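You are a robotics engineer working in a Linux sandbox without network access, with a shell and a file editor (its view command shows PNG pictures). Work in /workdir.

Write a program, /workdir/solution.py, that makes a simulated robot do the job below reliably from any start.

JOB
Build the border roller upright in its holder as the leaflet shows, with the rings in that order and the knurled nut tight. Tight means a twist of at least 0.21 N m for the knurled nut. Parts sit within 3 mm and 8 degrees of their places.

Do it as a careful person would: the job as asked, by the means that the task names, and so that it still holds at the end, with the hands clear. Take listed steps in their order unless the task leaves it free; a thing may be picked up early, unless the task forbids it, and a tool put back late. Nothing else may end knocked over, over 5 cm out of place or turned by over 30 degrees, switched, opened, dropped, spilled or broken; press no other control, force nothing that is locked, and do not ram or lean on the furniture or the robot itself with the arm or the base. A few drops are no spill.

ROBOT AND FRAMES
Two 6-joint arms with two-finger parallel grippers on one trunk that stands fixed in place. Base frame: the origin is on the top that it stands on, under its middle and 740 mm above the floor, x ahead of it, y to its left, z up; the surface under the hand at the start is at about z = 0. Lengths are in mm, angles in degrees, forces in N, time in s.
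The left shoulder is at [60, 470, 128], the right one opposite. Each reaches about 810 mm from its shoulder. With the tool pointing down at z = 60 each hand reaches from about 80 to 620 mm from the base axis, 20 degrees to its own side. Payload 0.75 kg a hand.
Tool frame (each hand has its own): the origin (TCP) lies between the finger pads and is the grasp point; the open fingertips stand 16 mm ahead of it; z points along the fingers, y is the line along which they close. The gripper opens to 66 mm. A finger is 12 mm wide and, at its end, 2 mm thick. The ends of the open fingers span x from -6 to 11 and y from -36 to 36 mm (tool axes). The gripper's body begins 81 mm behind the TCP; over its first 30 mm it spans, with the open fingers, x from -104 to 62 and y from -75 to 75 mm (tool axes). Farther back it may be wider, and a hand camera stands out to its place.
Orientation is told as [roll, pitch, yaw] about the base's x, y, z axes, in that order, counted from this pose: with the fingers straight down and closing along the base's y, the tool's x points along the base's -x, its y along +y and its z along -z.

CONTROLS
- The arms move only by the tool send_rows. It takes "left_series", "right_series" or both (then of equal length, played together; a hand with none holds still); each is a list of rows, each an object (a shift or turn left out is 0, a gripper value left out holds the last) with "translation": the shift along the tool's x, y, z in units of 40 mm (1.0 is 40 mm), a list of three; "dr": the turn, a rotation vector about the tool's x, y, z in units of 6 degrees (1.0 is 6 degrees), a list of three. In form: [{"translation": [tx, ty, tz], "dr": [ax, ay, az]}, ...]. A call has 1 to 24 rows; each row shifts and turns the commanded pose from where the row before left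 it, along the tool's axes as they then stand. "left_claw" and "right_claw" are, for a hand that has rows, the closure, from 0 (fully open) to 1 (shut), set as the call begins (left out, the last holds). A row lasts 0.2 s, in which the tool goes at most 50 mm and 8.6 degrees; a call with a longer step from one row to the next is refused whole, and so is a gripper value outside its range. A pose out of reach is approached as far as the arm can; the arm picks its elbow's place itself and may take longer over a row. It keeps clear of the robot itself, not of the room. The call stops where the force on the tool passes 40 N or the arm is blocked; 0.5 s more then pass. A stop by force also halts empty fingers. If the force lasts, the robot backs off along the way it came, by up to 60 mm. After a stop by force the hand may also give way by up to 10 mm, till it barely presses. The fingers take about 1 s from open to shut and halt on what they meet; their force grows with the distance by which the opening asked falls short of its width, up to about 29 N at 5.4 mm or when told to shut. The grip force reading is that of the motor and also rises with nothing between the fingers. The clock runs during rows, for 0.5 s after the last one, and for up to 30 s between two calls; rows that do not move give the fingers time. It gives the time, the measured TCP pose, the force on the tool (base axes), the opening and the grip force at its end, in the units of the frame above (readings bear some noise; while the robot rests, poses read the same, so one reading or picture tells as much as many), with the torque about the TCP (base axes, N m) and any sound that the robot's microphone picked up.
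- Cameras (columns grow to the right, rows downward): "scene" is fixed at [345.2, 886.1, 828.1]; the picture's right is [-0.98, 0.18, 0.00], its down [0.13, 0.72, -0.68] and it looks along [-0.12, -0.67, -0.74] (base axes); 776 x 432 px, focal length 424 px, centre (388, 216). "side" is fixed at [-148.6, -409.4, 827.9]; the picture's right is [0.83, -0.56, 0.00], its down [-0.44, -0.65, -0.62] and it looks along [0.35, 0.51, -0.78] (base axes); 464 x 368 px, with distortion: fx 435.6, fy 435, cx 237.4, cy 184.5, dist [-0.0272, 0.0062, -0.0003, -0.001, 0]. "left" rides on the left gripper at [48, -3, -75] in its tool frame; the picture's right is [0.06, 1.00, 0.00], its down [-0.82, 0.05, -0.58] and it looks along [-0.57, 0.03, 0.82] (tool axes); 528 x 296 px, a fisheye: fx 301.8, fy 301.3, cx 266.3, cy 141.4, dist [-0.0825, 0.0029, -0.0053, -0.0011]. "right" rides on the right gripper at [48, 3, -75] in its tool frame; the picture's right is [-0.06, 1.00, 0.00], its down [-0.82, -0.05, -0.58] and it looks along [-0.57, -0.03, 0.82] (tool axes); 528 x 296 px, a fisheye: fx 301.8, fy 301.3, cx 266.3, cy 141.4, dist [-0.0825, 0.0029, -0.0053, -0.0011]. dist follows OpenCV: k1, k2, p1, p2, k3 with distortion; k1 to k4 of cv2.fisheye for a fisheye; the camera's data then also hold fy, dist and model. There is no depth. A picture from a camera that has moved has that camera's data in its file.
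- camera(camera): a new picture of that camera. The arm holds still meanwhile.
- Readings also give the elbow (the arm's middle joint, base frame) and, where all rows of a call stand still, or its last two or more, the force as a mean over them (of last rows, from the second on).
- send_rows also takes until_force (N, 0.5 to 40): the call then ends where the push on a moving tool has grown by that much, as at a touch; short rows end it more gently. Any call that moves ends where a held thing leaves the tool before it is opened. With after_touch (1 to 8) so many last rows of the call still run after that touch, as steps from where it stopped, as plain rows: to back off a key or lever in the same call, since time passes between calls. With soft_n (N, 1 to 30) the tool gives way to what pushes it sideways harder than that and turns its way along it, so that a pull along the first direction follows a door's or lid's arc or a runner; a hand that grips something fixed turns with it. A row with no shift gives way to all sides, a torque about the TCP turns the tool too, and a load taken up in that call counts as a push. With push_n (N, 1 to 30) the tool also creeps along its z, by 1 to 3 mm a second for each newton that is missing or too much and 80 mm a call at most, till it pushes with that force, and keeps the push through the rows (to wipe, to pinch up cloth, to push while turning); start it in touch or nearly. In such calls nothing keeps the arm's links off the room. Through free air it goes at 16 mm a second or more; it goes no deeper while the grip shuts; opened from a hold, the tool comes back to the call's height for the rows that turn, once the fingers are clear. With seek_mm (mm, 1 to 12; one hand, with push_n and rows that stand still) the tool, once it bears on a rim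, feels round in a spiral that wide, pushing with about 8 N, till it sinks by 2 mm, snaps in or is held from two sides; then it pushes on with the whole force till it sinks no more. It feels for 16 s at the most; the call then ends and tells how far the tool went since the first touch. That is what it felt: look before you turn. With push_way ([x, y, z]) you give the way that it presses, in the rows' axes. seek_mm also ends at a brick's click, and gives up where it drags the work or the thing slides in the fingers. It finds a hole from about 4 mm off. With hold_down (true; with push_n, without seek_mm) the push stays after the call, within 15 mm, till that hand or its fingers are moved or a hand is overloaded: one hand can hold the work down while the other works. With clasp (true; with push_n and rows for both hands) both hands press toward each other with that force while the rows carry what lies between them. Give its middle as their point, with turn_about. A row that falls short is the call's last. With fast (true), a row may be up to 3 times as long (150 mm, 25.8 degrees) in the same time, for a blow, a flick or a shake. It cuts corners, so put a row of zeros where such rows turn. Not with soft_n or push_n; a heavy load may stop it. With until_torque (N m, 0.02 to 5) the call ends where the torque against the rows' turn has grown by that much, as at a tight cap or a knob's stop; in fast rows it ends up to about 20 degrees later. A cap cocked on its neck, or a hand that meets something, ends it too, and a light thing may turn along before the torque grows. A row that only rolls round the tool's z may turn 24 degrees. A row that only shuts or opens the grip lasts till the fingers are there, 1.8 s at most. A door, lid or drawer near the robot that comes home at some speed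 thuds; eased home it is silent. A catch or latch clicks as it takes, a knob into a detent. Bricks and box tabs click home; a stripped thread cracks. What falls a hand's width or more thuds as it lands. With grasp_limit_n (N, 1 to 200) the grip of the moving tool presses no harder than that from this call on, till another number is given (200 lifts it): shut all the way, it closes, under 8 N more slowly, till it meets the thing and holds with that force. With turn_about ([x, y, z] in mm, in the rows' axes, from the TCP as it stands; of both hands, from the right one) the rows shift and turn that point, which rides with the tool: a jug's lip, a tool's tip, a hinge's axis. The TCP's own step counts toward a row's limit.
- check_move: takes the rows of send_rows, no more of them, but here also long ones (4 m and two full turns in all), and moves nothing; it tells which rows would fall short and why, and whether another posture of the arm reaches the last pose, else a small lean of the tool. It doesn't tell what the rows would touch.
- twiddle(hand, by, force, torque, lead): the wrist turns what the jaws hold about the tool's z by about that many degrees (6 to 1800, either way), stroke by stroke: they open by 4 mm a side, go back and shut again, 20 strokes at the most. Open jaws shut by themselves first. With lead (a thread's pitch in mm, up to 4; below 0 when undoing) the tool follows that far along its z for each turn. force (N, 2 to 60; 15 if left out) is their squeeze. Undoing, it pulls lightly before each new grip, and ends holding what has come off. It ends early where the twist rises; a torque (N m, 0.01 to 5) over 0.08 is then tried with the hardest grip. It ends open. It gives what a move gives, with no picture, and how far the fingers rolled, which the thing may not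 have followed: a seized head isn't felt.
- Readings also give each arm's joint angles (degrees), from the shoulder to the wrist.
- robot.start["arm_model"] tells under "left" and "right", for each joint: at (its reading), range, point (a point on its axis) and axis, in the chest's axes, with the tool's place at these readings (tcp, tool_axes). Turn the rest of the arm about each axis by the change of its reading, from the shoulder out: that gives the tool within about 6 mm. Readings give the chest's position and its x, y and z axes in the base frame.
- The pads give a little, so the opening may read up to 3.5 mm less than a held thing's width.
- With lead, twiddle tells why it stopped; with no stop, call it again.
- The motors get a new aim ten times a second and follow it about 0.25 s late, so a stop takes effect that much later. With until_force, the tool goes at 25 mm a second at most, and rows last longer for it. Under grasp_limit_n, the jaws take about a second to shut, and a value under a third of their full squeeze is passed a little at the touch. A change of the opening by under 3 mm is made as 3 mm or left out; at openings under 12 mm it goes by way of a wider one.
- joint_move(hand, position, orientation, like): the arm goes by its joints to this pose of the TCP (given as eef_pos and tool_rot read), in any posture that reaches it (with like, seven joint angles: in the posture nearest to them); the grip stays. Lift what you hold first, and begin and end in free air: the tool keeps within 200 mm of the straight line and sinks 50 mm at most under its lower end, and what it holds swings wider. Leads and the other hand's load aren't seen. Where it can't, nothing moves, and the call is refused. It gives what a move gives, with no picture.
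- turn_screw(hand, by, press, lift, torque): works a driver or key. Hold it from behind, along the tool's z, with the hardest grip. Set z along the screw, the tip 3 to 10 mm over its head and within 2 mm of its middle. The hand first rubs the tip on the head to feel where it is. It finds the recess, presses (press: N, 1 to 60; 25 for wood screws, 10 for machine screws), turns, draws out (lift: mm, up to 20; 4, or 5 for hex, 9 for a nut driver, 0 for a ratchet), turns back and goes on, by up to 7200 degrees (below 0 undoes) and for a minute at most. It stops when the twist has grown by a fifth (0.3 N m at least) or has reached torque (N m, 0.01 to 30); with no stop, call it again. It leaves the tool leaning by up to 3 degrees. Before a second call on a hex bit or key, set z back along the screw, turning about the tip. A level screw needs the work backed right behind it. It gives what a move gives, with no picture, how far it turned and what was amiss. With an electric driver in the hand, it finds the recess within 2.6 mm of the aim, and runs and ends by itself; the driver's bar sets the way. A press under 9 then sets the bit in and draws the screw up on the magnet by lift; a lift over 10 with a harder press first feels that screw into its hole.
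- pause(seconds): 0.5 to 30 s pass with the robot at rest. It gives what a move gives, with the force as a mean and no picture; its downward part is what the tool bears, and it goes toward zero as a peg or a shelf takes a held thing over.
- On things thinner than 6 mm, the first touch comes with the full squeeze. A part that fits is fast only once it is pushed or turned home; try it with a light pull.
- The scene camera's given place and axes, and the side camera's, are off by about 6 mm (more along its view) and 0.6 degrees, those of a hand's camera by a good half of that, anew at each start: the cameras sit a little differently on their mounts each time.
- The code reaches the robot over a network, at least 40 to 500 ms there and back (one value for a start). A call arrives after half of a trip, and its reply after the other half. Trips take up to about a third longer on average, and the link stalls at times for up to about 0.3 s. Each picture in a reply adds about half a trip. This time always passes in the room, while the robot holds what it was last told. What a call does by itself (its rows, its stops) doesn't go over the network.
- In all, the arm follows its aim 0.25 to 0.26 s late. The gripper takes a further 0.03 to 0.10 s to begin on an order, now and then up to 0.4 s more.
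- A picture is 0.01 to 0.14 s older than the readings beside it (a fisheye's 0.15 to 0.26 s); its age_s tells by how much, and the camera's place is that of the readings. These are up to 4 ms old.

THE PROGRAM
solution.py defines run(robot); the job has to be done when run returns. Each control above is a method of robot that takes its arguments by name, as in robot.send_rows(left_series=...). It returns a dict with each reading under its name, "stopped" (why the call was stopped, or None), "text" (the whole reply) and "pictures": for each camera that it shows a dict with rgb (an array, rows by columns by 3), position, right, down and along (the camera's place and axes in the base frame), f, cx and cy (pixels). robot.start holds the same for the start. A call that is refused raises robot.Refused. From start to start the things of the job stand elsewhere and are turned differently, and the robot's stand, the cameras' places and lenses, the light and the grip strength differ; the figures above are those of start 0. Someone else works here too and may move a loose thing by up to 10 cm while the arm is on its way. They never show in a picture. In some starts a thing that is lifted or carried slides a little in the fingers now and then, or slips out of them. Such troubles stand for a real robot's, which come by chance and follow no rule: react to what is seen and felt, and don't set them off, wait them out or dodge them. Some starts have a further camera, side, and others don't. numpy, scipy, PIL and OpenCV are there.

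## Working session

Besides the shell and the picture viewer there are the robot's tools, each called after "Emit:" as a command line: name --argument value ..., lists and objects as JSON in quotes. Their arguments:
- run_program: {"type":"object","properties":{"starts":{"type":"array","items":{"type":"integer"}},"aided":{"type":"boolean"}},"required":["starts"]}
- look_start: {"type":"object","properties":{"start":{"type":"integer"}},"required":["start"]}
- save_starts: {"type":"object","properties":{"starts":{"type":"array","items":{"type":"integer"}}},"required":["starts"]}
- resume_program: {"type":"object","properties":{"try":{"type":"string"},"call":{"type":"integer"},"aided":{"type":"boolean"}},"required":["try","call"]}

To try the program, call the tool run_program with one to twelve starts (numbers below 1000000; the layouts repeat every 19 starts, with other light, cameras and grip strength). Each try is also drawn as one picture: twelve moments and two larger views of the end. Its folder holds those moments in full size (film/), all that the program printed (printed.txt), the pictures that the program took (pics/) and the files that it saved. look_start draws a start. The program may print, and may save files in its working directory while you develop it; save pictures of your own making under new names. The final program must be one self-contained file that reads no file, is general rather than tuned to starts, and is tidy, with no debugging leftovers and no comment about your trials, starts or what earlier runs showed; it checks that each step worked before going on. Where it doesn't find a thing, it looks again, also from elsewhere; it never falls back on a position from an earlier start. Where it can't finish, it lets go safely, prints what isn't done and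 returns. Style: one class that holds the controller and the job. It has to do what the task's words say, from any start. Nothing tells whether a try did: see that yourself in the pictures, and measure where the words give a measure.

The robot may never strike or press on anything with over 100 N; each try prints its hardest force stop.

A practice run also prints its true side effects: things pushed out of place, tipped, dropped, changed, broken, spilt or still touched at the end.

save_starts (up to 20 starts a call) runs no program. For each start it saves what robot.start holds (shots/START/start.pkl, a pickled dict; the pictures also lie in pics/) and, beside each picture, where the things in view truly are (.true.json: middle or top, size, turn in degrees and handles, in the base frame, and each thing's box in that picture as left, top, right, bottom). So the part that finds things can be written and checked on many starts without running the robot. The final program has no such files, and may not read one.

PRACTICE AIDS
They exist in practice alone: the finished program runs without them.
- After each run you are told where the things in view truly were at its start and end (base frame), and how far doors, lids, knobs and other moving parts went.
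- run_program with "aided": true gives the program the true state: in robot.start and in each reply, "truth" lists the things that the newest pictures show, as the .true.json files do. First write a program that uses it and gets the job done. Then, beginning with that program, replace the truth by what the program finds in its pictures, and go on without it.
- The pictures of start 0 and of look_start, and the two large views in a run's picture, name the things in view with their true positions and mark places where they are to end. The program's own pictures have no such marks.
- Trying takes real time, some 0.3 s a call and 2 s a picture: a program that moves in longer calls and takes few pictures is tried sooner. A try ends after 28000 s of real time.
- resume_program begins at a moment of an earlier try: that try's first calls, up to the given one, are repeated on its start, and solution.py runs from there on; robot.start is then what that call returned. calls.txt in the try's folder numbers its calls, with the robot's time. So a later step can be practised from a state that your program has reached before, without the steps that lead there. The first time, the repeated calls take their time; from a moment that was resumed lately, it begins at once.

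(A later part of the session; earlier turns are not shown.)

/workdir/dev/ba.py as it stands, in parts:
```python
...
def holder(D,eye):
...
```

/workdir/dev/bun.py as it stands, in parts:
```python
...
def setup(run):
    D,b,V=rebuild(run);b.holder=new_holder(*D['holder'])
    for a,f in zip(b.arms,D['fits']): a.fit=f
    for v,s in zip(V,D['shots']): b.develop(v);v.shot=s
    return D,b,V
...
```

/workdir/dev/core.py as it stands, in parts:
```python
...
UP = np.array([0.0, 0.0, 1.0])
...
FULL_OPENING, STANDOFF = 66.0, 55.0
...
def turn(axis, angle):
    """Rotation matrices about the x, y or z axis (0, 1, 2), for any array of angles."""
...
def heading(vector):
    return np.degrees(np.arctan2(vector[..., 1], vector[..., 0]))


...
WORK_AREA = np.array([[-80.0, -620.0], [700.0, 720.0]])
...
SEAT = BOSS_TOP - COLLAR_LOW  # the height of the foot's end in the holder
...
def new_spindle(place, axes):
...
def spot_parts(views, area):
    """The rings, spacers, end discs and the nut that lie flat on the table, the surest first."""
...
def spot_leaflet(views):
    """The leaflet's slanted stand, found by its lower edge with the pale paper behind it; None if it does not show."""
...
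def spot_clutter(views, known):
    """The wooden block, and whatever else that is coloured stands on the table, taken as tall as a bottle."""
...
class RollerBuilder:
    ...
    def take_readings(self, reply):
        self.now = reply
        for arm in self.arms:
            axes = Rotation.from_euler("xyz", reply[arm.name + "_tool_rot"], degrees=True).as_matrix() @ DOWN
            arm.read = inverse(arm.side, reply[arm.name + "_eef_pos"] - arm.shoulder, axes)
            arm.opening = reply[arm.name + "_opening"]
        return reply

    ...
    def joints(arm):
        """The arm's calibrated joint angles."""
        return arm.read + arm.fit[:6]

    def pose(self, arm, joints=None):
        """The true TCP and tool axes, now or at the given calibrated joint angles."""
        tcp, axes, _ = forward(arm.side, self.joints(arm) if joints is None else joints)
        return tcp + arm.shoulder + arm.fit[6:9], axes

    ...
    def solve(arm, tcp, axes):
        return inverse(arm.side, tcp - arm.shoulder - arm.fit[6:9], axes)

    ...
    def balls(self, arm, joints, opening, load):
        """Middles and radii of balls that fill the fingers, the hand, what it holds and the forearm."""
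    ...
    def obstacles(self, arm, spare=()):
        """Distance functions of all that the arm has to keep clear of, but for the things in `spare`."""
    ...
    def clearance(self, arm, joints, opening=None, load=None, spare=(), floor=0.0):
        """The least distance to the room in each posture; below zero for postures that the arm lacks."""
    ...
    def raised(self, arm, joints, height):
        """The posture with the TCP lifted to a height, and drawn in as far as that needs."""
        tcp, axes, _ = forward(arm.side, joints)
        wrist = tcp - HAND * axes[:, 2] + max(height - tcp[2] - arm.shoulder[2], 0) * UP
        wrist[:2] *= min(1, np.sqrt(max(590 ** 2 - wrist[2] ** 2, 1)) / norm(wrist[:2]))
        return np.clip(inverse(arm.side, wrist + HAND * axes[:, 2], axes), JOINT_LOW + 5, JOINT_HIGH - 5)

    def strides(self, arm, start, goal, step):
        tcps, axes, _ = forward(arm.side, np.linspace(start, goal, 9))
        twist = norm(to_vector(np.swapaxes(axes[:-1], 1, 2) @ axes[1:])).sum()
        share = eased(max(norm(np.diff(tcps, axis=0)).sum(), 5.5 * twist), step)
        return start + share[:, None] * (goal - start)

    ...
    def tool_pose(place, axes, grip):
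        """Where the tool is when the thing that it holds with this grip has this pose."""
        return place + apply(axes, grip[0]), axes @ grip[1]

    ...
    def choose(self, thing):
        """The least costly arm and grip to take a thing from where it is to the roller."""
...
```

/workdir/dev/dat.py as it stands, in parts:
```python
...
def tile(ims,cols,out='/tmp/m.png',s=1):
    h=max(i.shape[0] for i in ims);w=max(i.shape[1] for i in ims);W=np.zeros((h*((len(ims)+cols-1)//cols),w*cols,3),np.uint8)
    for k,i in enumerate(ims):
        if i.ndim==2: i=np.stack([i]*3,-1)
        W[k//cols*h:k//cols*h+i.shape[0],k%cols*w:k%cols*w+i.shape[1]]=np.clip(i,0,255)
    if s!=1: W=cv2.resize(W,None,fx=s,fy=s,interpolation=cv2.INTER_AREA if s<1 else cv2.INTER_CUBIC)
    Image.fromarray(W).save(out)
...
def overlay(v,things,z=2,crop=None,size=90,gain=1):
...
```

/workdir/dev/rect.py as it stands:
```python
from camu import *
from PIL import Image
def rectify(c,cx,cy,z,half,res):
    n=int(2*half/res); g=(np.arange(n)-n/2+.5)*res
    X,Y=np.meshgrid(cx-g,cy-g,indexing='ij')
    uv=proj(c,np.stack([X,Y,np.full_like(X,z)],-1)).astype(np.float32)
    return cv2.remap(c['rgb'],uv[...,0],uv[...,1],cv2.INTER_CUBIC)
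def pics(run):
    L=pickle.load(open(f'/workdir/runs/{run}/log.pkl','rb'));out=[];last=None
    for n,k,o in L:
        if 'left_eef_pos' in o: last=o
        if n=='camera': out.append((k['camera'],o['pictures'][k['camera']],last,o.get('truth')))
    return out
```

```bash
cd /workdir/dev; cat > r1.py <<'E'
from bun import *
D,b,V=setup('007_start1')
views=[v for v in V if v.tag=='survey']
parts=spot_parts(views,WORK_AREA);leaflet=spot_leaflet(views)
b.fixtures=[b.holder,leaflet,spot_clutter(views,parts+[b.holder,leaflet])]
b.spindle=new_spindle(b.holder.place+SEAT*UP,b.holder.axes);b.fixtures.append(b.spindle);b.loose=parts
b.take_readings(D['log'][-1][2]);arm=b.arms[0]
t=[p for p in parts if p.name=='blue ring'][0];pl=b.choose(t)
tcp,R=b.tool_pose(t.place,t.axes,pl.grip);goal=b.solve(arm,tcp-STANDOFF*R[:,2],R);start=b.joints(arm)
print(t.place,start,goal,b.pose(arm)[0],b.clearance(arm,np.array([start,goal])))
for lo,hi in((240,240),(310,310),(170,170)):
    c=[start,b.raised(arm,start,lo),b.raised(arm,goal,hi),goal];print(np.array(c))
    for a,e in zip(c,c[1:]):
        p=b.strides(arm,a,e,30);print(b.clearance(arm,p).round())
        mid,rad=b.balls(arm,p,66,arm.load);print('  ',np.array([(s(mid)-rad).min() for s in b.obstacles(arm)]).round())
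print(D['start']['arm_model']['left'])
E
python3 r1.py
```

```text
[ 86.79 125.42   0.  ] [ 72.69  25.74  63.07 -21.99  95.13 -74.88] [ 85.16   4.51 114.51  -0.    60.99 134.96] [269.85  44.62 193.15] [25.23 36.6 ]
[[ 72.69  25.74  63.07 -21.99  95.13 -74.88]
 [ 72.69  26.99  52.17 -22.61 104.06 -78.59]
 [ 85.16  -2.68  90.93  -0.    91.75 134.96]
 [ 85.16   4.51 114.51  -0.    60.99 134.96]]
[29. 41. 54. 61.]
   [ 75. 296. 377. 372. 315. 176. 403. 358. 151. 239. 251. 187. 494.  29. 180. 215. 282. 226. 308. 199. 180. 228. 355. 250.]
[61. 62. 65. 65. 65. 65. 66. 66. 67. 68. 69. 66. 63. 61. 58. 56. 53. 50. 48. 46. 45. 45. 44. 43. 43. 42. 42. 41. 41. 42. 42. 43. 40. 39. 37. 37. 36. 36. 37.]
   [ 36. 264. 354. 364. 302. 176. 424. 359. 188. 260. 277. 220. 507.  61. 218. 248. 309. 207. 332. 234. 204. 260. 379. 279.]
[35. 32. 29. 29. 30. 32. 35. 37.]
   [ 29. 419. 481. 473. 208. 171. 449. 456. 122. 333. 344. 199. 650. 114. 242. 304. 352.  46. 241. 219.  92. 249. 402. 196.]
[[ 72.69  25.74  63.07 -21.99  95.13 -74.88]
 [ 72.69  27.34  37.5  -24.79 116.   -84.73]
 [ 85.16  -0.59  74.92  -0.   105.67 134.96]
 [ 85.16   4.51 114.51  -0.    60.99 134.96]]
[31. 47. 74. 72. 69. 68.]
   [ 68. 298. 379. 373. 314. 175. 404. 359. 153. 240. 252. 188. 493.  31. 183. 216. 283. 228. 309. 200. 182. 230. 357. 252.]
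[68. 69. 70. 73. 76. 80. 79. 76. 74. 71. 69. 66. 64. 62. 60. 58. 55. 52. 49. 48. 47. 46. 46. 46. 46. 45. 45. 44. 44. 44. 45. 45. 42. 40. 39. 37. 37. 37. 37.]
   [ 37. 270. 350. 388. 315. 175. 485. 406. 258. 299. 332. 279. 542. 129. 289. 317. 373. 277. 352. 298. 274. 328. 446. 327.]
[34. 29. 24. 21. 20. 21. 24. 29. 34. 37.]
   [ 20. 401. 466. 463. 208. 171. 448. 446. 122. 333. 344. 199. 647. 114. 242. 304. 352.  46. 241. 219.  92. 249. 401. 196.]
[[ 72.69  25.74  63.07 -21.99  95.13 -74.88]
 [ 72.69  25.74  63.07 -21.99  95.13 -74.88]
 [ 85.16  -1.57 103.08  -0.    78.49 134.96]
 [ 85.16   4.51 114.51  -0.    60.99 134.96]]
[25. 25. 25.]
   [ 75. 299. 385. 372. 318. 177. 399. 357. 143. 236. 247. 180. 492.  25. 173. 209. 277. 219. 304. 192. 173. 222. 351. 245.]
[26. 28. 26. 23. 20. 18. 16. 16. 16. 18. 20. 24. 29. 35. 41. 48. 52. 49. 47. 45. 44. 44. 44. 43. 43. 42. 42. 41. 41. 42. 42. 42. 40. 39. 37. 37. 36. 36. 37.]
   [ 36. 278. 373. 356. 257. 177. 391. 342. 140. 237. 248. 181. 494.  16. 174. 210. 277. 138. 298. 192. 148. 222. 342. 236.]
[36. 35. 34. 35. 36. 37.]
   [ 34. 431. 492. 478. 208. 171. 449. 462. 122. 333. 344. 199. 651. 115. 242. 304. 352.  46. 241. 219.  92. 249. 402. 196.]
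{'at': [51.68, 14.63, 0.0, 72.11, 0.01, 94.23, 51.32], 'range': [[-175.0, 175.0], [-104.0, 70.0], [0.0, 0.0], [2.0, 178.0], [-175.0, 175.0], [-105.0, 126.0], [-175.0, 175.0]], 'point': [[60.0, 470.0, -48.0], [60.0, 470.0, 0.0], [60.0, 470.0, 0.0], [142.7, 365.4, 275.3], [266.5, 208.7, 286.6], [328.5, 130.4, 292.3], [327.3, 131.8, 187.6]], 'axis': [[0.0, 0.0, -1.0], [0.7845, 0.6201, 0.0], [0.0, 0.0, 0.0], [0.7845, 0.6201, 0.0], [-0.6191, 0.7832, -0.0568], [0.7845, 0.6201, -0.0002], [0.0107, -0.0131, 0.9999]], 'slides': [False, False, False, False, False, False, False], 'tcp': [326.4, 133.0, 92.6], 'tool_axes': [[-0.9999, 0.0053, 0.0099], [0.0054, 0.9999, 0.013], [-0.0099, 0.0131, -0.9999]]}
```

View /workdir/runs/007_start1/film.png

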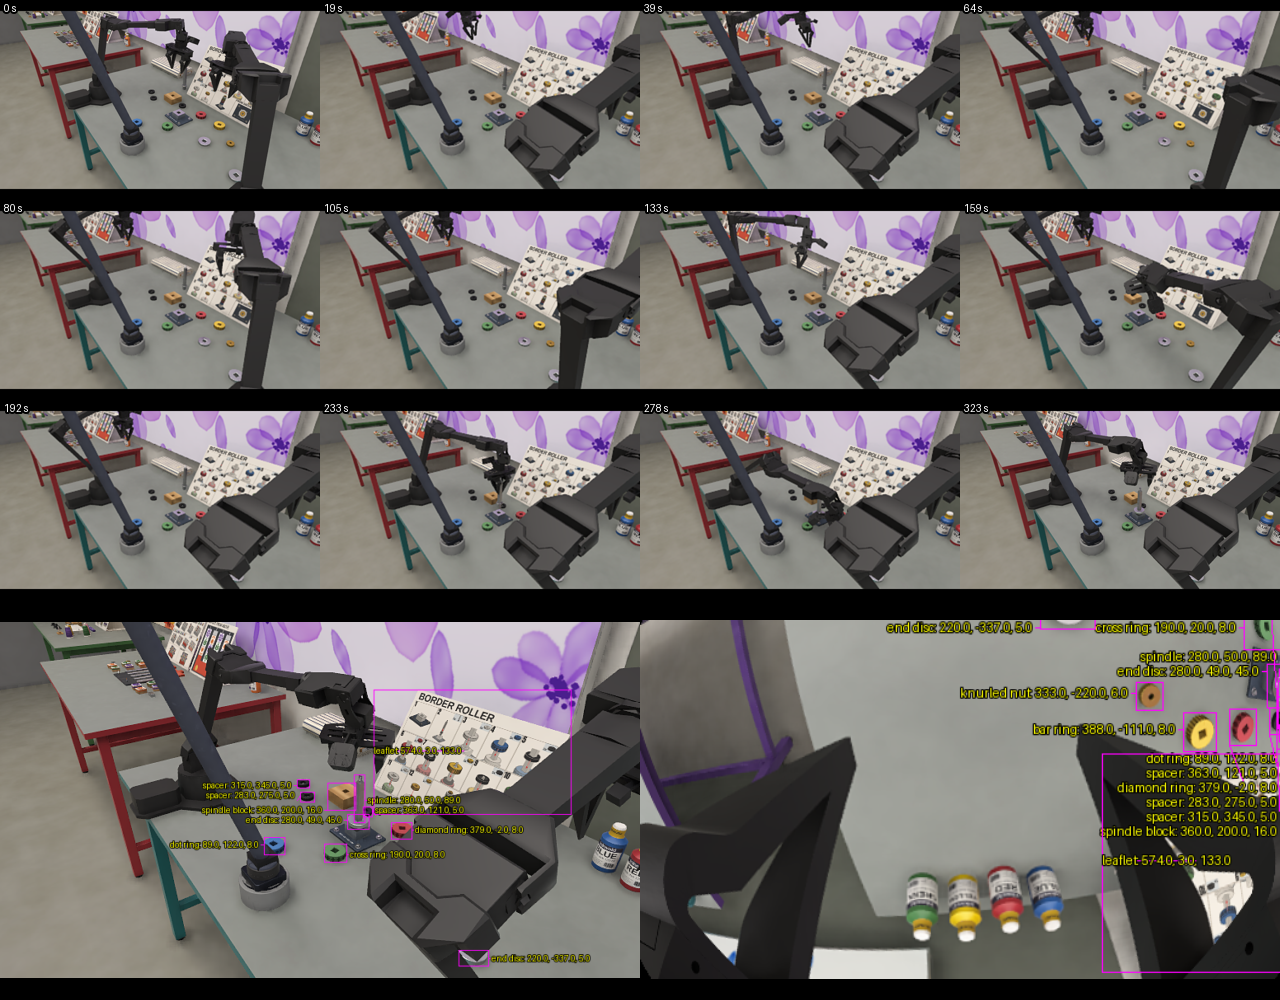

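```bash
cd /workdir/dev; cat > r2.py <<'E'
from bun import *
ims=[]
for run in('007_start1','007_start12'):
  D,b,V=setup(run)
  blk=[t for t in D['truth'] if t['name']=='spindle block'][0];h=np.array(blk['centre'])*[1,1,0]-[80,150,0]
  for i in (30,31,33,34,37):
    v=V[i];T=[t for t in v.shot['truth'] if t['name']=='spindle']
    if T:
        t=T[0];print(i,t['centre'],t['yaw'],t.get('tilt'),t['size'],'cal',b.holder.axes@(np.array(t['centre'])-h)+b.holder.place,[ (n,p,heading(A[:,0])) for n,p,A in v.shot['things'] if n=='spindle'],b.pose(v.arm,v.read+v.arm.fit[:6])[0])
    ims.append(v.rgb[::-1,::-1])
  print(b.holder.place,heading(b.holder.axes[:,0]),h)
tile([ims[i] for i in(0,5,1,6,2,7,3,8,4,9)],2)
E
python3 r2.py
```

```text
30 [497.0, 263.0, 79.0] -85.0 0 [30.0, 30.0, 157.0] cal [495.63 261.4   79.  ] [('spindle', array([495.07, 261.84,   0.  ]), np.float64(2.5702363052107784))] [494.66 262.52 145.75]
31 [497.0, 263.0, 79.0] -85.0 0 [30.0, 30.0, 157.0] cal [495.63 261.4   79.  ] [('spindle', array([493.47, 264.9 ,   0.  ]), np.float64(7.333686980781227))] [492.91 267.43  92.16]
33 [495.0, 263.0, 105.0] -82.0 0 [30.0, 30.0, 157.0] cal [493.63 261.43 105.  ] [] [491.51 266.88 118.23]
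34 [281.0, 47.0, 123.0] -90.0 1 [30.0, 30.0, 157.0] cal [277.04  48.03 123.  ] [] [275.56  53.34 134.53]
37 [280.0, 50.0, 89.0] -90.0 0 [30.0, 30.0, 157.0] cal [276.08  51.04  89.  ] [] [276.23  53.   201.46]
[276.08  51.04   0.  ] -0.6924059845038842 [280.  50.   0.]
30 [132.0, 182.0, 79.0] 32.0 0 [30.0, 30.0, 157.0] cal [136.97 185.27  79.  ] [('spindle', array([136.98, 185.2 ,   0.  ]), np.float64(27.263775467733588))] [121.24 211.84 137.8 ]
31 [132.0, 182.0, 79.0] 32.0 0 [30.0, 30.0, 157.0] cal [136.97 185.27  79.  ] [('spindle', array([137.47, 185.23,   0.  ]), np.float64(30.441615273943885))] [134.94 188.6   91.73]
33 [132.0, 184.0, 104.0] 31.0 1 [30.0, 30.0, 157.0] cal [136.95 187.27 104.  ] [] [135.19 190.57 118.44]
34 [330.0, -100.0, 117.0] 0.0 1 [30.0, 30.0, 157.0] cal [336.73 -95.49 117.  ] [] [337.38 -90.53 131.09]
37 [330.0, -100.0, 89.0] 0.0 0 [30.0, 30.0, 157.0] cal [336.73 -95.49  89.  ] [] [336.06 -43.85 192.38]
[336.73 -95.49   0.  ] 0.35842863630515137 [ 330. -100.    0.]
```

View /tmp/m.png

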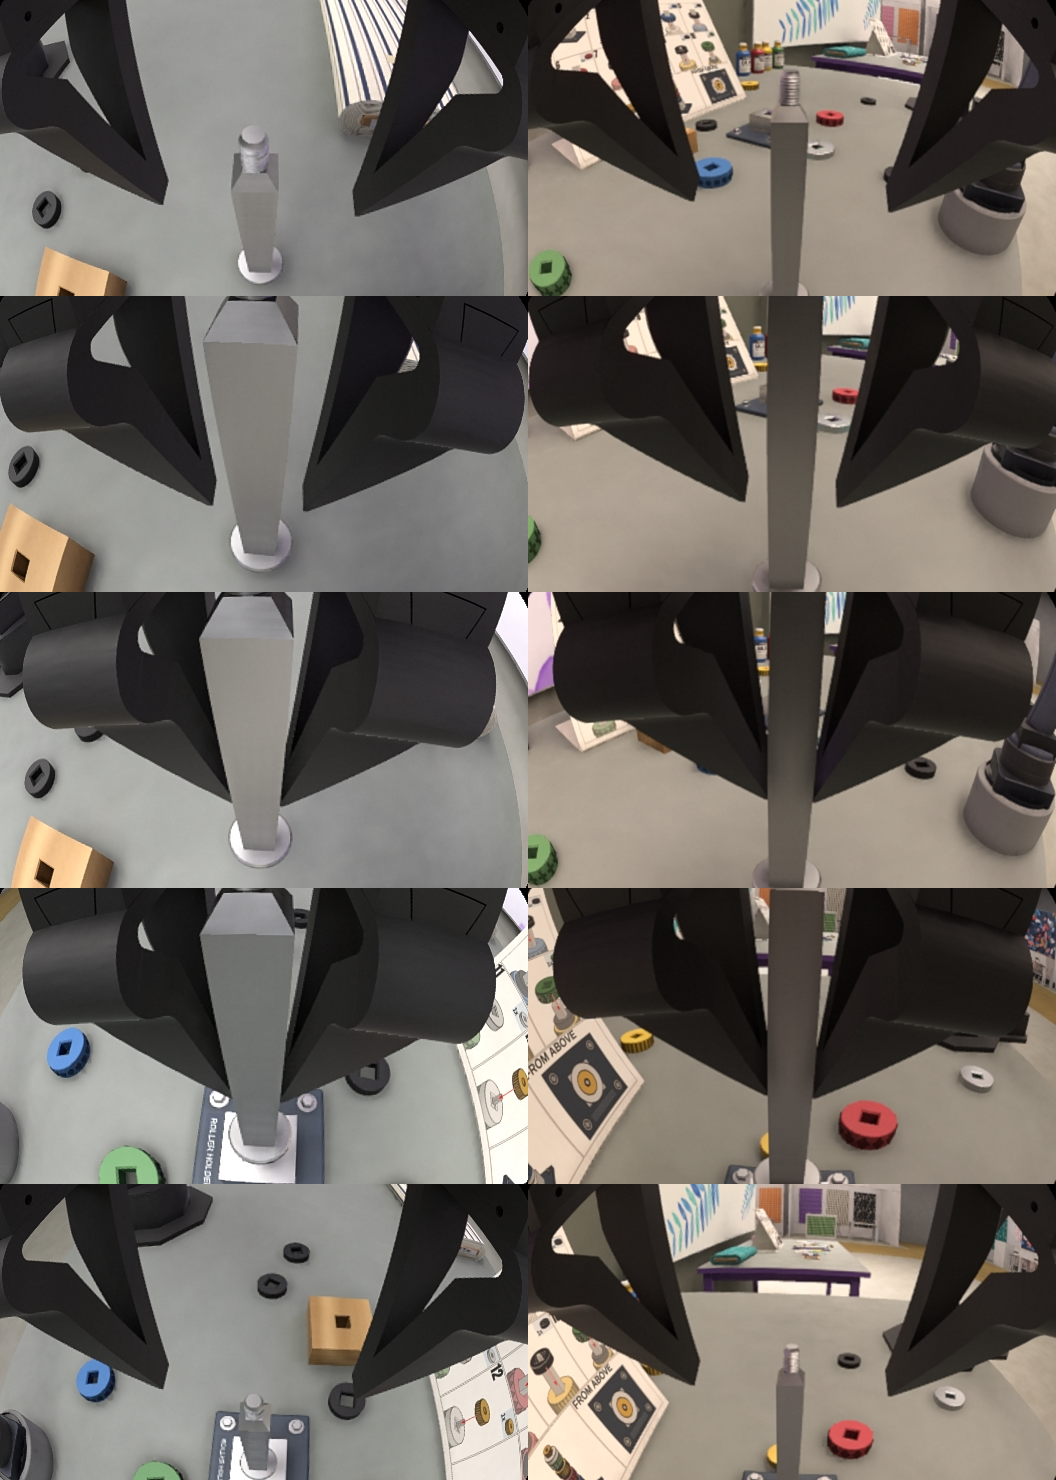

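```bash
cd /workdir/dev; cat > r3.py <<'E'
from bun import *
ims=[]
for run,ids in(('007_start1',(30,31,37)),('007_start12',(30,37))):
  D,b,V=setup(run)
  blk=[t for t in D['truth'] if t['name']=='spindle block'][0];h=np.array(blk['centre'])*[1,1,0]-[80,150,0]
  for i in ids:
    v=V[i];t=[t for t in v.shot['truth'] if t['name']=='spindle'][0]
    p=b.holder.axes@(np.array(t['centre'])-h)+b.holder.place-78.5*UP;s=new_spindle(p,b.holder.axes@turn(2,t['yaw']))
    im=overlay(v,[s]+([b.holder] if i==37 else []),3,gain=1.2);ims.append(im[:,560:1000])
tile(ims,5,s=.9)
E
python3 r3.py
```

```text
(no output)
```

View /tmp/m.png

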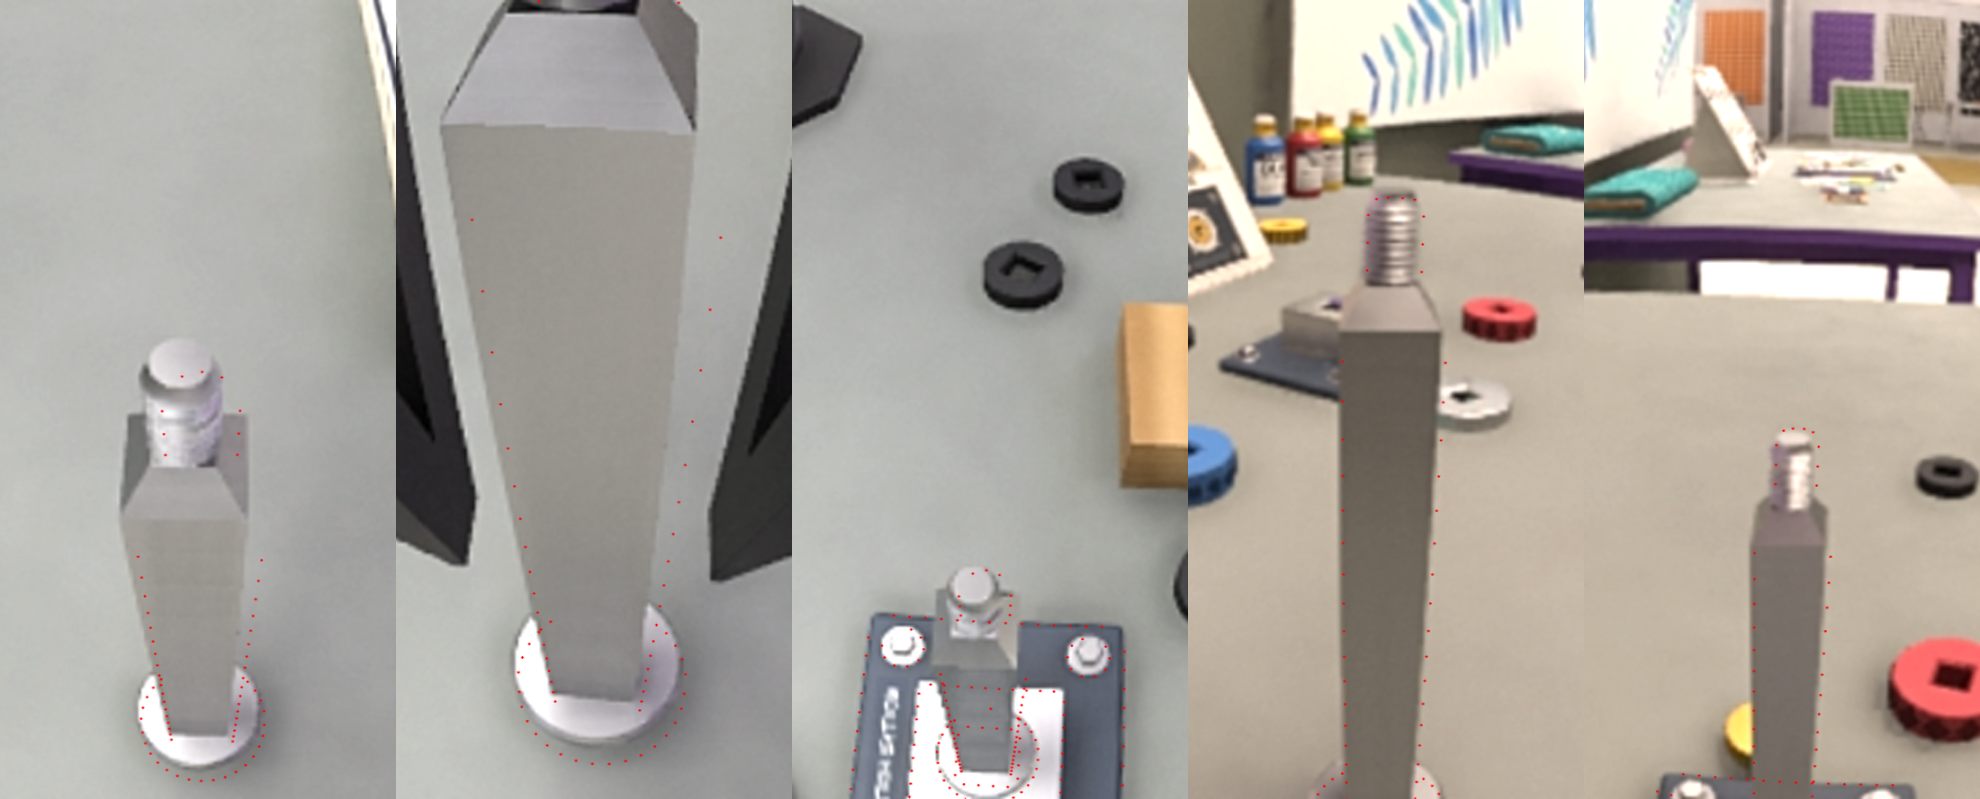

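```bash
cd /workdir/dev; cat ba.py ba_run2.py | head -130; cat e4.py
```

```text
from rect import *
from scipy.spatial.transform import Rotation as Rot
from scipy.optimize import least_squares
from scipy import sparse
def rz(a): return Rot.from_euler('z',a,degrees=True).as_matrix()
D0=dict(px=45,py=55,pt=6,pr=2.,b=22,hb=30,s=9.4,bx=33,by=43,wr=7.5,wz=7,rr=24.3,rh=9.3,dr=25.3,sr=19.)
def square(hx,hy,z,n,lim=.85):
    t=np.linspace(-lim,lim,n);P=[];T=[];N=[]
    for sx in(1,-1):
        P+=[np.c_[np.full(n,sx*hx),t*hy,np.full(n,z)],np.c_[t*hx,np.full(n,sx*hy),np.full(n,z)]]
        T+=[np.tile([0,1,0],(n,1)),np.tile([1,0,0],(n,1))];N+=[np.tile([sx,0,0],(n,1)),np.tile([0,sx,0],(n,1))]
    return np.vstack(P).astype(float),np.vstack(T).astype(float),np.vstack(N).astype(float)
def circle(r,z,n,c=(0,0)):
    a=np.arange(n)*2*np.pi/n;N=np.c_[np.cos(a),np.sin(a),0*a]
    return N*r+[c[0],c[1],z],np.c_[-N[:,1],N[:,0],0*a],N
def holder(D,eye):
    out=[]
    P,T,N=square(D['b'],D['b'],D['hb'],14);out.append((P,T,np.ones(len(P),bool),0))
    P,T,N=square(D['s'],D['s'],D['hb'],6,.75);out.append((P,T,np.ones(len(P),bool),1))
    def clear(P):
        ok=np.ones(len(P),bool)
        for f in np.linspace(0,1,6):
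            z=P[:,2]+(D0['hb']-P[:,2])*f;Q=P+(eye-P)*((z-P[:,2])/(eye[2]-P[:,2]))[:,None]
            ok&=np.abs(Q[:,:2]).max(1)>D0['b']+3
        return ok
    r=D['pr'];P,T,N=square(D['px']-r,D['py']-r,0,20,.9)
    near=((eye-P)*N).sum(1)>0
    P[:,2]=np.where(near,r,D['pt']-r);n=np.cross(T,eye-P);n/=np.linalg.norm(n,axis=1)[:,None];n*=np.sign((n*N).sum(1))[:,None]
    P=P+n*r;out.append((P,T,clear(P),2))
    for sx in(1,-1):
        for sy in(1,-1):
            P,T,N=circle(D['wr'],D['wz'],16,(sx*D['bx'],sy*D['by']))
            v=eye-P;far=(v*N).sum(1)/v[:,2]
            out.append((P,T,clear(P)&(far>-.3),3))
    return out
def things(D,truth,eye):
    out=[]
    for t in truth:
        n=t['name'];c=t['centre']
        if n.endswith('ring'): r,z,k=D['rr'],16,4
        elif n=='spacer': r,z,k=D['sr'],10,5
        else: continue
        P,T,N=circle(r,z,36,c[:2]);ok=np.ones(36,bool)
        if k==5:
            near=((eye-P)*N).sum(1)>0;P[near,2]=0
        out.append((P,T,ok,k))
    return out
def model(D,H,truth,eye):
    R=rz(H[2]);o=np.array([H[0],H[1],0])
    parts=[(P@R.T+o,T@R.T,ok,k) for P,T,ok,k in holder(D,(eye-o)@R)]+things(D,truth,eye)
    return np.vstack([p[0] for p in parts]),np.vstack([p[1] for p in parts]),np.concatenate([p[2] for p in parts]),np.concatenate([np.full(len(p[0]),p[3]) for p in parts])
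def samp(im,uv): 
    s=uv.shape[:-1];u=uv.reshape(-1,uv.shape[-2],2).astype(np.float32)
    o=cv2.remap(im,u[...,0],u[...,1],cv2.INTER_LINEAR,borderMode=cv2.BORDER_REPLICATE);return o.reshape(s+o.shape[2:])
def pn(c,p,R,P,T):
    uv=proj_c(c,(P-p)@R);t=proj_c(c,(P+T*.1-p)@R)-uv;t/=np.linalg.norm(t,axis=1)[:,None]+1e-12
    return uv,np.c_[-t[:,1],t[:,0]]
def fmask(ims):
    m=np.max([cv2.blur(i.max(2),(3,3)) for i in ims],0)<90
    return cv2.dilate(m.astype(np.uint8),np.ones((9,9)))==0
def valid(mask,uv):
    h,w=mask.shape;u=np.round(uv).astype(int);ok=(u[:,0]>3)&(u[:,0]<w-4)&(u[:,1]>3)&(u[:,1]<h-4)
    return ok&mask[np.clip(u[:,1],0,h-1),np.clip(u[:,0],0,w-1)]
def search(im,uv,n,rng):
    s=np.arange(-rng-1,rng+1.01,.5);pr=samp(im,uv[:,None]+n[:,None]*s[None,:,None])
    g=np.linalg.norm(pr[:,3:]-pr[:,:-3],axis=2);s=(s[3:]+s[:-3])/2
    pk=np.zeros_like(g);pk[:,1:-1]=np.where((g[:,1:-1]>=g[:,2:])&(g[:,1:-1]>=g[:,:-2]),g[:,1:-1],0)
    i=np.clip(np.argmax(pk*np.exp(-.5*(s/rng)**2),1),1,len(s)-2);k=np.arange(len(i))
    a,b,c=g[k,i-1],g[k,i],g[k,i+1];d=.5*(a-c)/np.minimum(a-2*b+c,-1e-6)
    return s[i]+.5*np.clip(d,-1,1),pk[k,i]
def prep(c): return cv2.GaussianBlur(c['rgb'].astype(np.float32),(0,0),.6)
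def coarse(c,im,mask,p,R,P,T,rng=44):
    gx=cv2.Sobel(im,-1,1,0)/8;gy=cv2.Sobel(im,-1,0,1)/8
    G=[cv2.GaussianBlur(np.minimum(np.linalg.norm(gx*np.cos(a)+gy*np.sin(a),axis=2),12)-.7*np.minimum(np.linalg.norm(-gx*np.sin(a)+gy*np.cos(a),axis=2),12),(0,0),1.5)*mask for a in np.arange(8)*np.pi/8]
    G=np.pad(np.array(G),((0,0),(2*rng,2*rng),(2*rng,2*rng)));best=(-1,)
    for ro in (-6,-4,-2,0,2,4,6):
      for sc in(-12,-6,0,6,12):
        R2=R@rz(ro);p2=p+R[:,2]*sc;uv,n=pn(c,p2,R2,P,T);b=np.round(np.arctan2(n[:,1],n[:,0])/np.pi*8).astype(int)%8;u=np.round(uv).astype(int)
        S=np.zeros((2*rng+1,2*rng+1),np.float32)
        for (x,y),k in zip(u,b):
            if -rng<=x<528+rng and -rng<=y<296+rng: S+=G[k,y+rng:y+3*rng+1,x+rng:x+3*rng+1]
        j=np.unravel_index(S.argmax(),S.shape)
        if S.max()>best[0]: best=(S.max(),R2,p2,np.array(j[::-1])-rng,uv.mean(0))
    _,R2,p2,d,m=best
    a,b=ray_c(c,m+d),ray_c(c,m);ax=np.cross(a,b)
    return p2,R2@Rot.from_rotvec(ax).as_matrix()
def fitpose(c,im,mask,p,R,fn,stages):
    for rng,sel in stages:
        P,T,ok,K=fn(p);uv,n=pn(c,p,R,P,T);ok=ok&valid(mask,uv)&np.isin(K,sel)&(((P-p)@R)[:,2]>0)
        if ok.sum()<20: return None
        d,g=search(im,uv,n,rng);ok&=g>8;tg=uv+n*d[:,None]
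        p0,R0=campose(c)
        def res(x):
            R2=R@Rot.from_rotvec(x[3:]/200).as_matrix()
            return np.r_[((proj_c(c,(P[ok]-p-x[:3])@R2)-tg[ok])*n[ok]).sum(1),(p+x[:3]-p0)/(15 if rng>2.5 else 100)]
        r=least_squares(res,np.zeros(6),loss='cauchy',f_scale=rng/5);p=p+r.x[:3];R=R@Rot.from_rotvec(r.x[3:]/200).as_matrix()
    return p,R,ok,tg,n,r.fun[:-3],K
def draw(c,p,R,P,ok,z=2):
    im=cv2.resize(c['rgb'],None,fx=z,fy=z,interpolation=cv2.INTER_CUBIC)
    for u in proj_c(c,(P[ok]-p)@R): cv2.circle(im,tuple(np.round(((u+.5)*z-.5)*16).astype(int)),12,(255,0,0),-1,cv2.LINE_AA,4)
    return im
from ba import *
Ps=pics('004_start10');truth0=Ps[0][3]
masks={h:fmask([c['rgb'] for hh,c,_,_ in Ps if hh==h]) for h in('left','right')}
D={'px': 45.1, 'py': 55.13, 'pt': 6.61, 'pr': 1.92, 'b': 22.29, 'hb': 33.16, 's': 9.29, 'bx': 32.06, 'by': 42.07, 'wr': 7.32, 'wz': 8.18, 'rr': 24.16, 'sr': 18.49};H=np.array([330,0,0.])
W=pickle.load(open('/tmp/W.pkl','rb'));keys=list(D)
for v in W: v['im']=prep(v['c']);v['tr']=[t for t in truth0 if t['name']!='diamond ring' or v['i']<50]
for it in range(6):
    ng=len(keys)+3;A=np.eye(ng)*.01;b=np.zeros(ng);rs=[]
    for v in W:
        v['p'],v['R'],v['ok'],v['tg'],v['n'],r,K=fitpose(v['c'],v['im'],masks[v['h']],v['p'],v['R'],lambda e:model(D,H,v['tr'],e),[(2,range(6))])
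        v['inl']=np.mean(np.abs(r)<.6)
        def res(x):
            P=model(dict(zip(keys,x[:len(keys)])),x[len(keys):ng],v['tr'],v['p'])[0][v['ok']];e=x[ng:];R=v['R']@Rot.from_rotvec(e[3:]/200).as_matrix()
            return ((proj_c(v['c'],(P-v['p']-e[:3])@R)-v['tg'][v['ok']])*v['n'][v['ok']]).sum(1)
        x=np.r_[[D[k] for k in keys],H,np.zeros(6)];r=res(x);J=np.array([(res(x+e*1e-3)-r)/1e-3 for e in np.eye(len(x))]).T
        w=1/(1+(r/.4)**2);N=J.T@(J*w[:,None]);g=J.T@(w*r);Ki=np.linalg.inv(N[ng:,ng:]);v['N']=N[ng:,ng:]
        A+=N[:ng,:ng]-N[:ng,ng:]@Ki@N[ng:,:ng];b+=g[:ng]-N[:ng,ng:]@Ki@g[ng:];rs.append(r)
    dx=-np.linalg.solve(A,b);D={k:D[k]+d for k,d in zip(keys,dx)};H=H+dx[len(keys):]
    print({k:round(float(x),2) for k,x in D.items()},H.round(2).tolist(),np.median(np.abs(np.concatenate(rs))),flush=True)
pickle.dump([{k:v[k] for k in('i','h','c','rd','p','R','inl','K','ok','N')} for v in W],open('/tmp/W2.pkl','wb'))
def run(robot):
    b=B(robot)
    A={h:Arm(robot.start['arm_model'][h],np.array([0,0,127.9])) for h in('left','right')}
    rng=np.random.default_rng(1)
    rec=[]
    def Q(h): return np.array(b.last[h+'_joint angles'])[IDX]
    def jm(h,q):
        p,R=A[h].fk(q);t=b.last['clock']
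        o=b.call('joint_move',hand=h,position=list(p),orientation=list(torpy(R)),like=list(np.insert(q,2,0)))
        b.cmd[h]=(p,R);print('jm',np.round(q,1),np.round(Q(h)-q,1),round(o['clock']-t,1),o['stopped'],[l for l in o['text'].split('\n') if not l.startswith(('left','right','chest','clock'))])
    def rw(h,q):
        p,R=A[h].fk(q);rows=b.rows(*b.cmd[h],p,R,20,4)+[{}]
        b.call('send_rows',**{h+'_series':rows});b.cmd[h]=(p,R)
    jm('right',np.array([0,0,90,0,90,0.]))
    for h in('left','right'):
      for P,pit,yaw in (([330,0,190],-20,-60),([250,150,120],-20,-60),([150,250,60],0,0),([400,-20,70],-20,-50),([330,0,183],0,-60),([330,330,100],-20,30)):
        sg=1 if h=='left' else -1
        q0=A[h].ik(np.array(P)*[1,sg,1],rpy(0,pit,yaw*sg),[50,20,60,0,80,0]);jm(h,q0+[0,-12,0,0,0,0]);jm(h,q0);q=q0.copy()
        for k in range(24):
            old=Q(h);qo=q.copy()
            q=q0+rng.uniform(-1,1,6)*[2,2,2,3,3,3] if k%3==0 else q+rng.uniform(-1,1,6)*.5
            rw(h,q);rec.append((h,qo,q,old,Q(h),b.last))
        jm(h,q0+[0,-12,0,0,0,0])
      jm(h,np.array([0,0,90,0,90,0.]))
    pickle.dump(rec,open('rec.pkl','wb'))
    # pictures of the left gripper
    for yaw in(0,-90,-45,90):
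        jm('left',A['left'].ik(np.array([280,120,140.]),rpy(0,0,yaw),[50,20,60,0,80,50+yaw]))
        jm('right',A['right'].ik(np.array([280,-60,230.]),rpy(0,-55,90),[50,20,60,0,40,0]))
        b.call('pause',seconds=.5);b.cam('right')
        if yaw==0:
            b.call('send_rows',left_series=[{}]*6,left_claw=1);b.cam('right');b.cam('left')
            b.call('send_rows',left_series=[{}]*6,left_claw=0)
    b.save()
```

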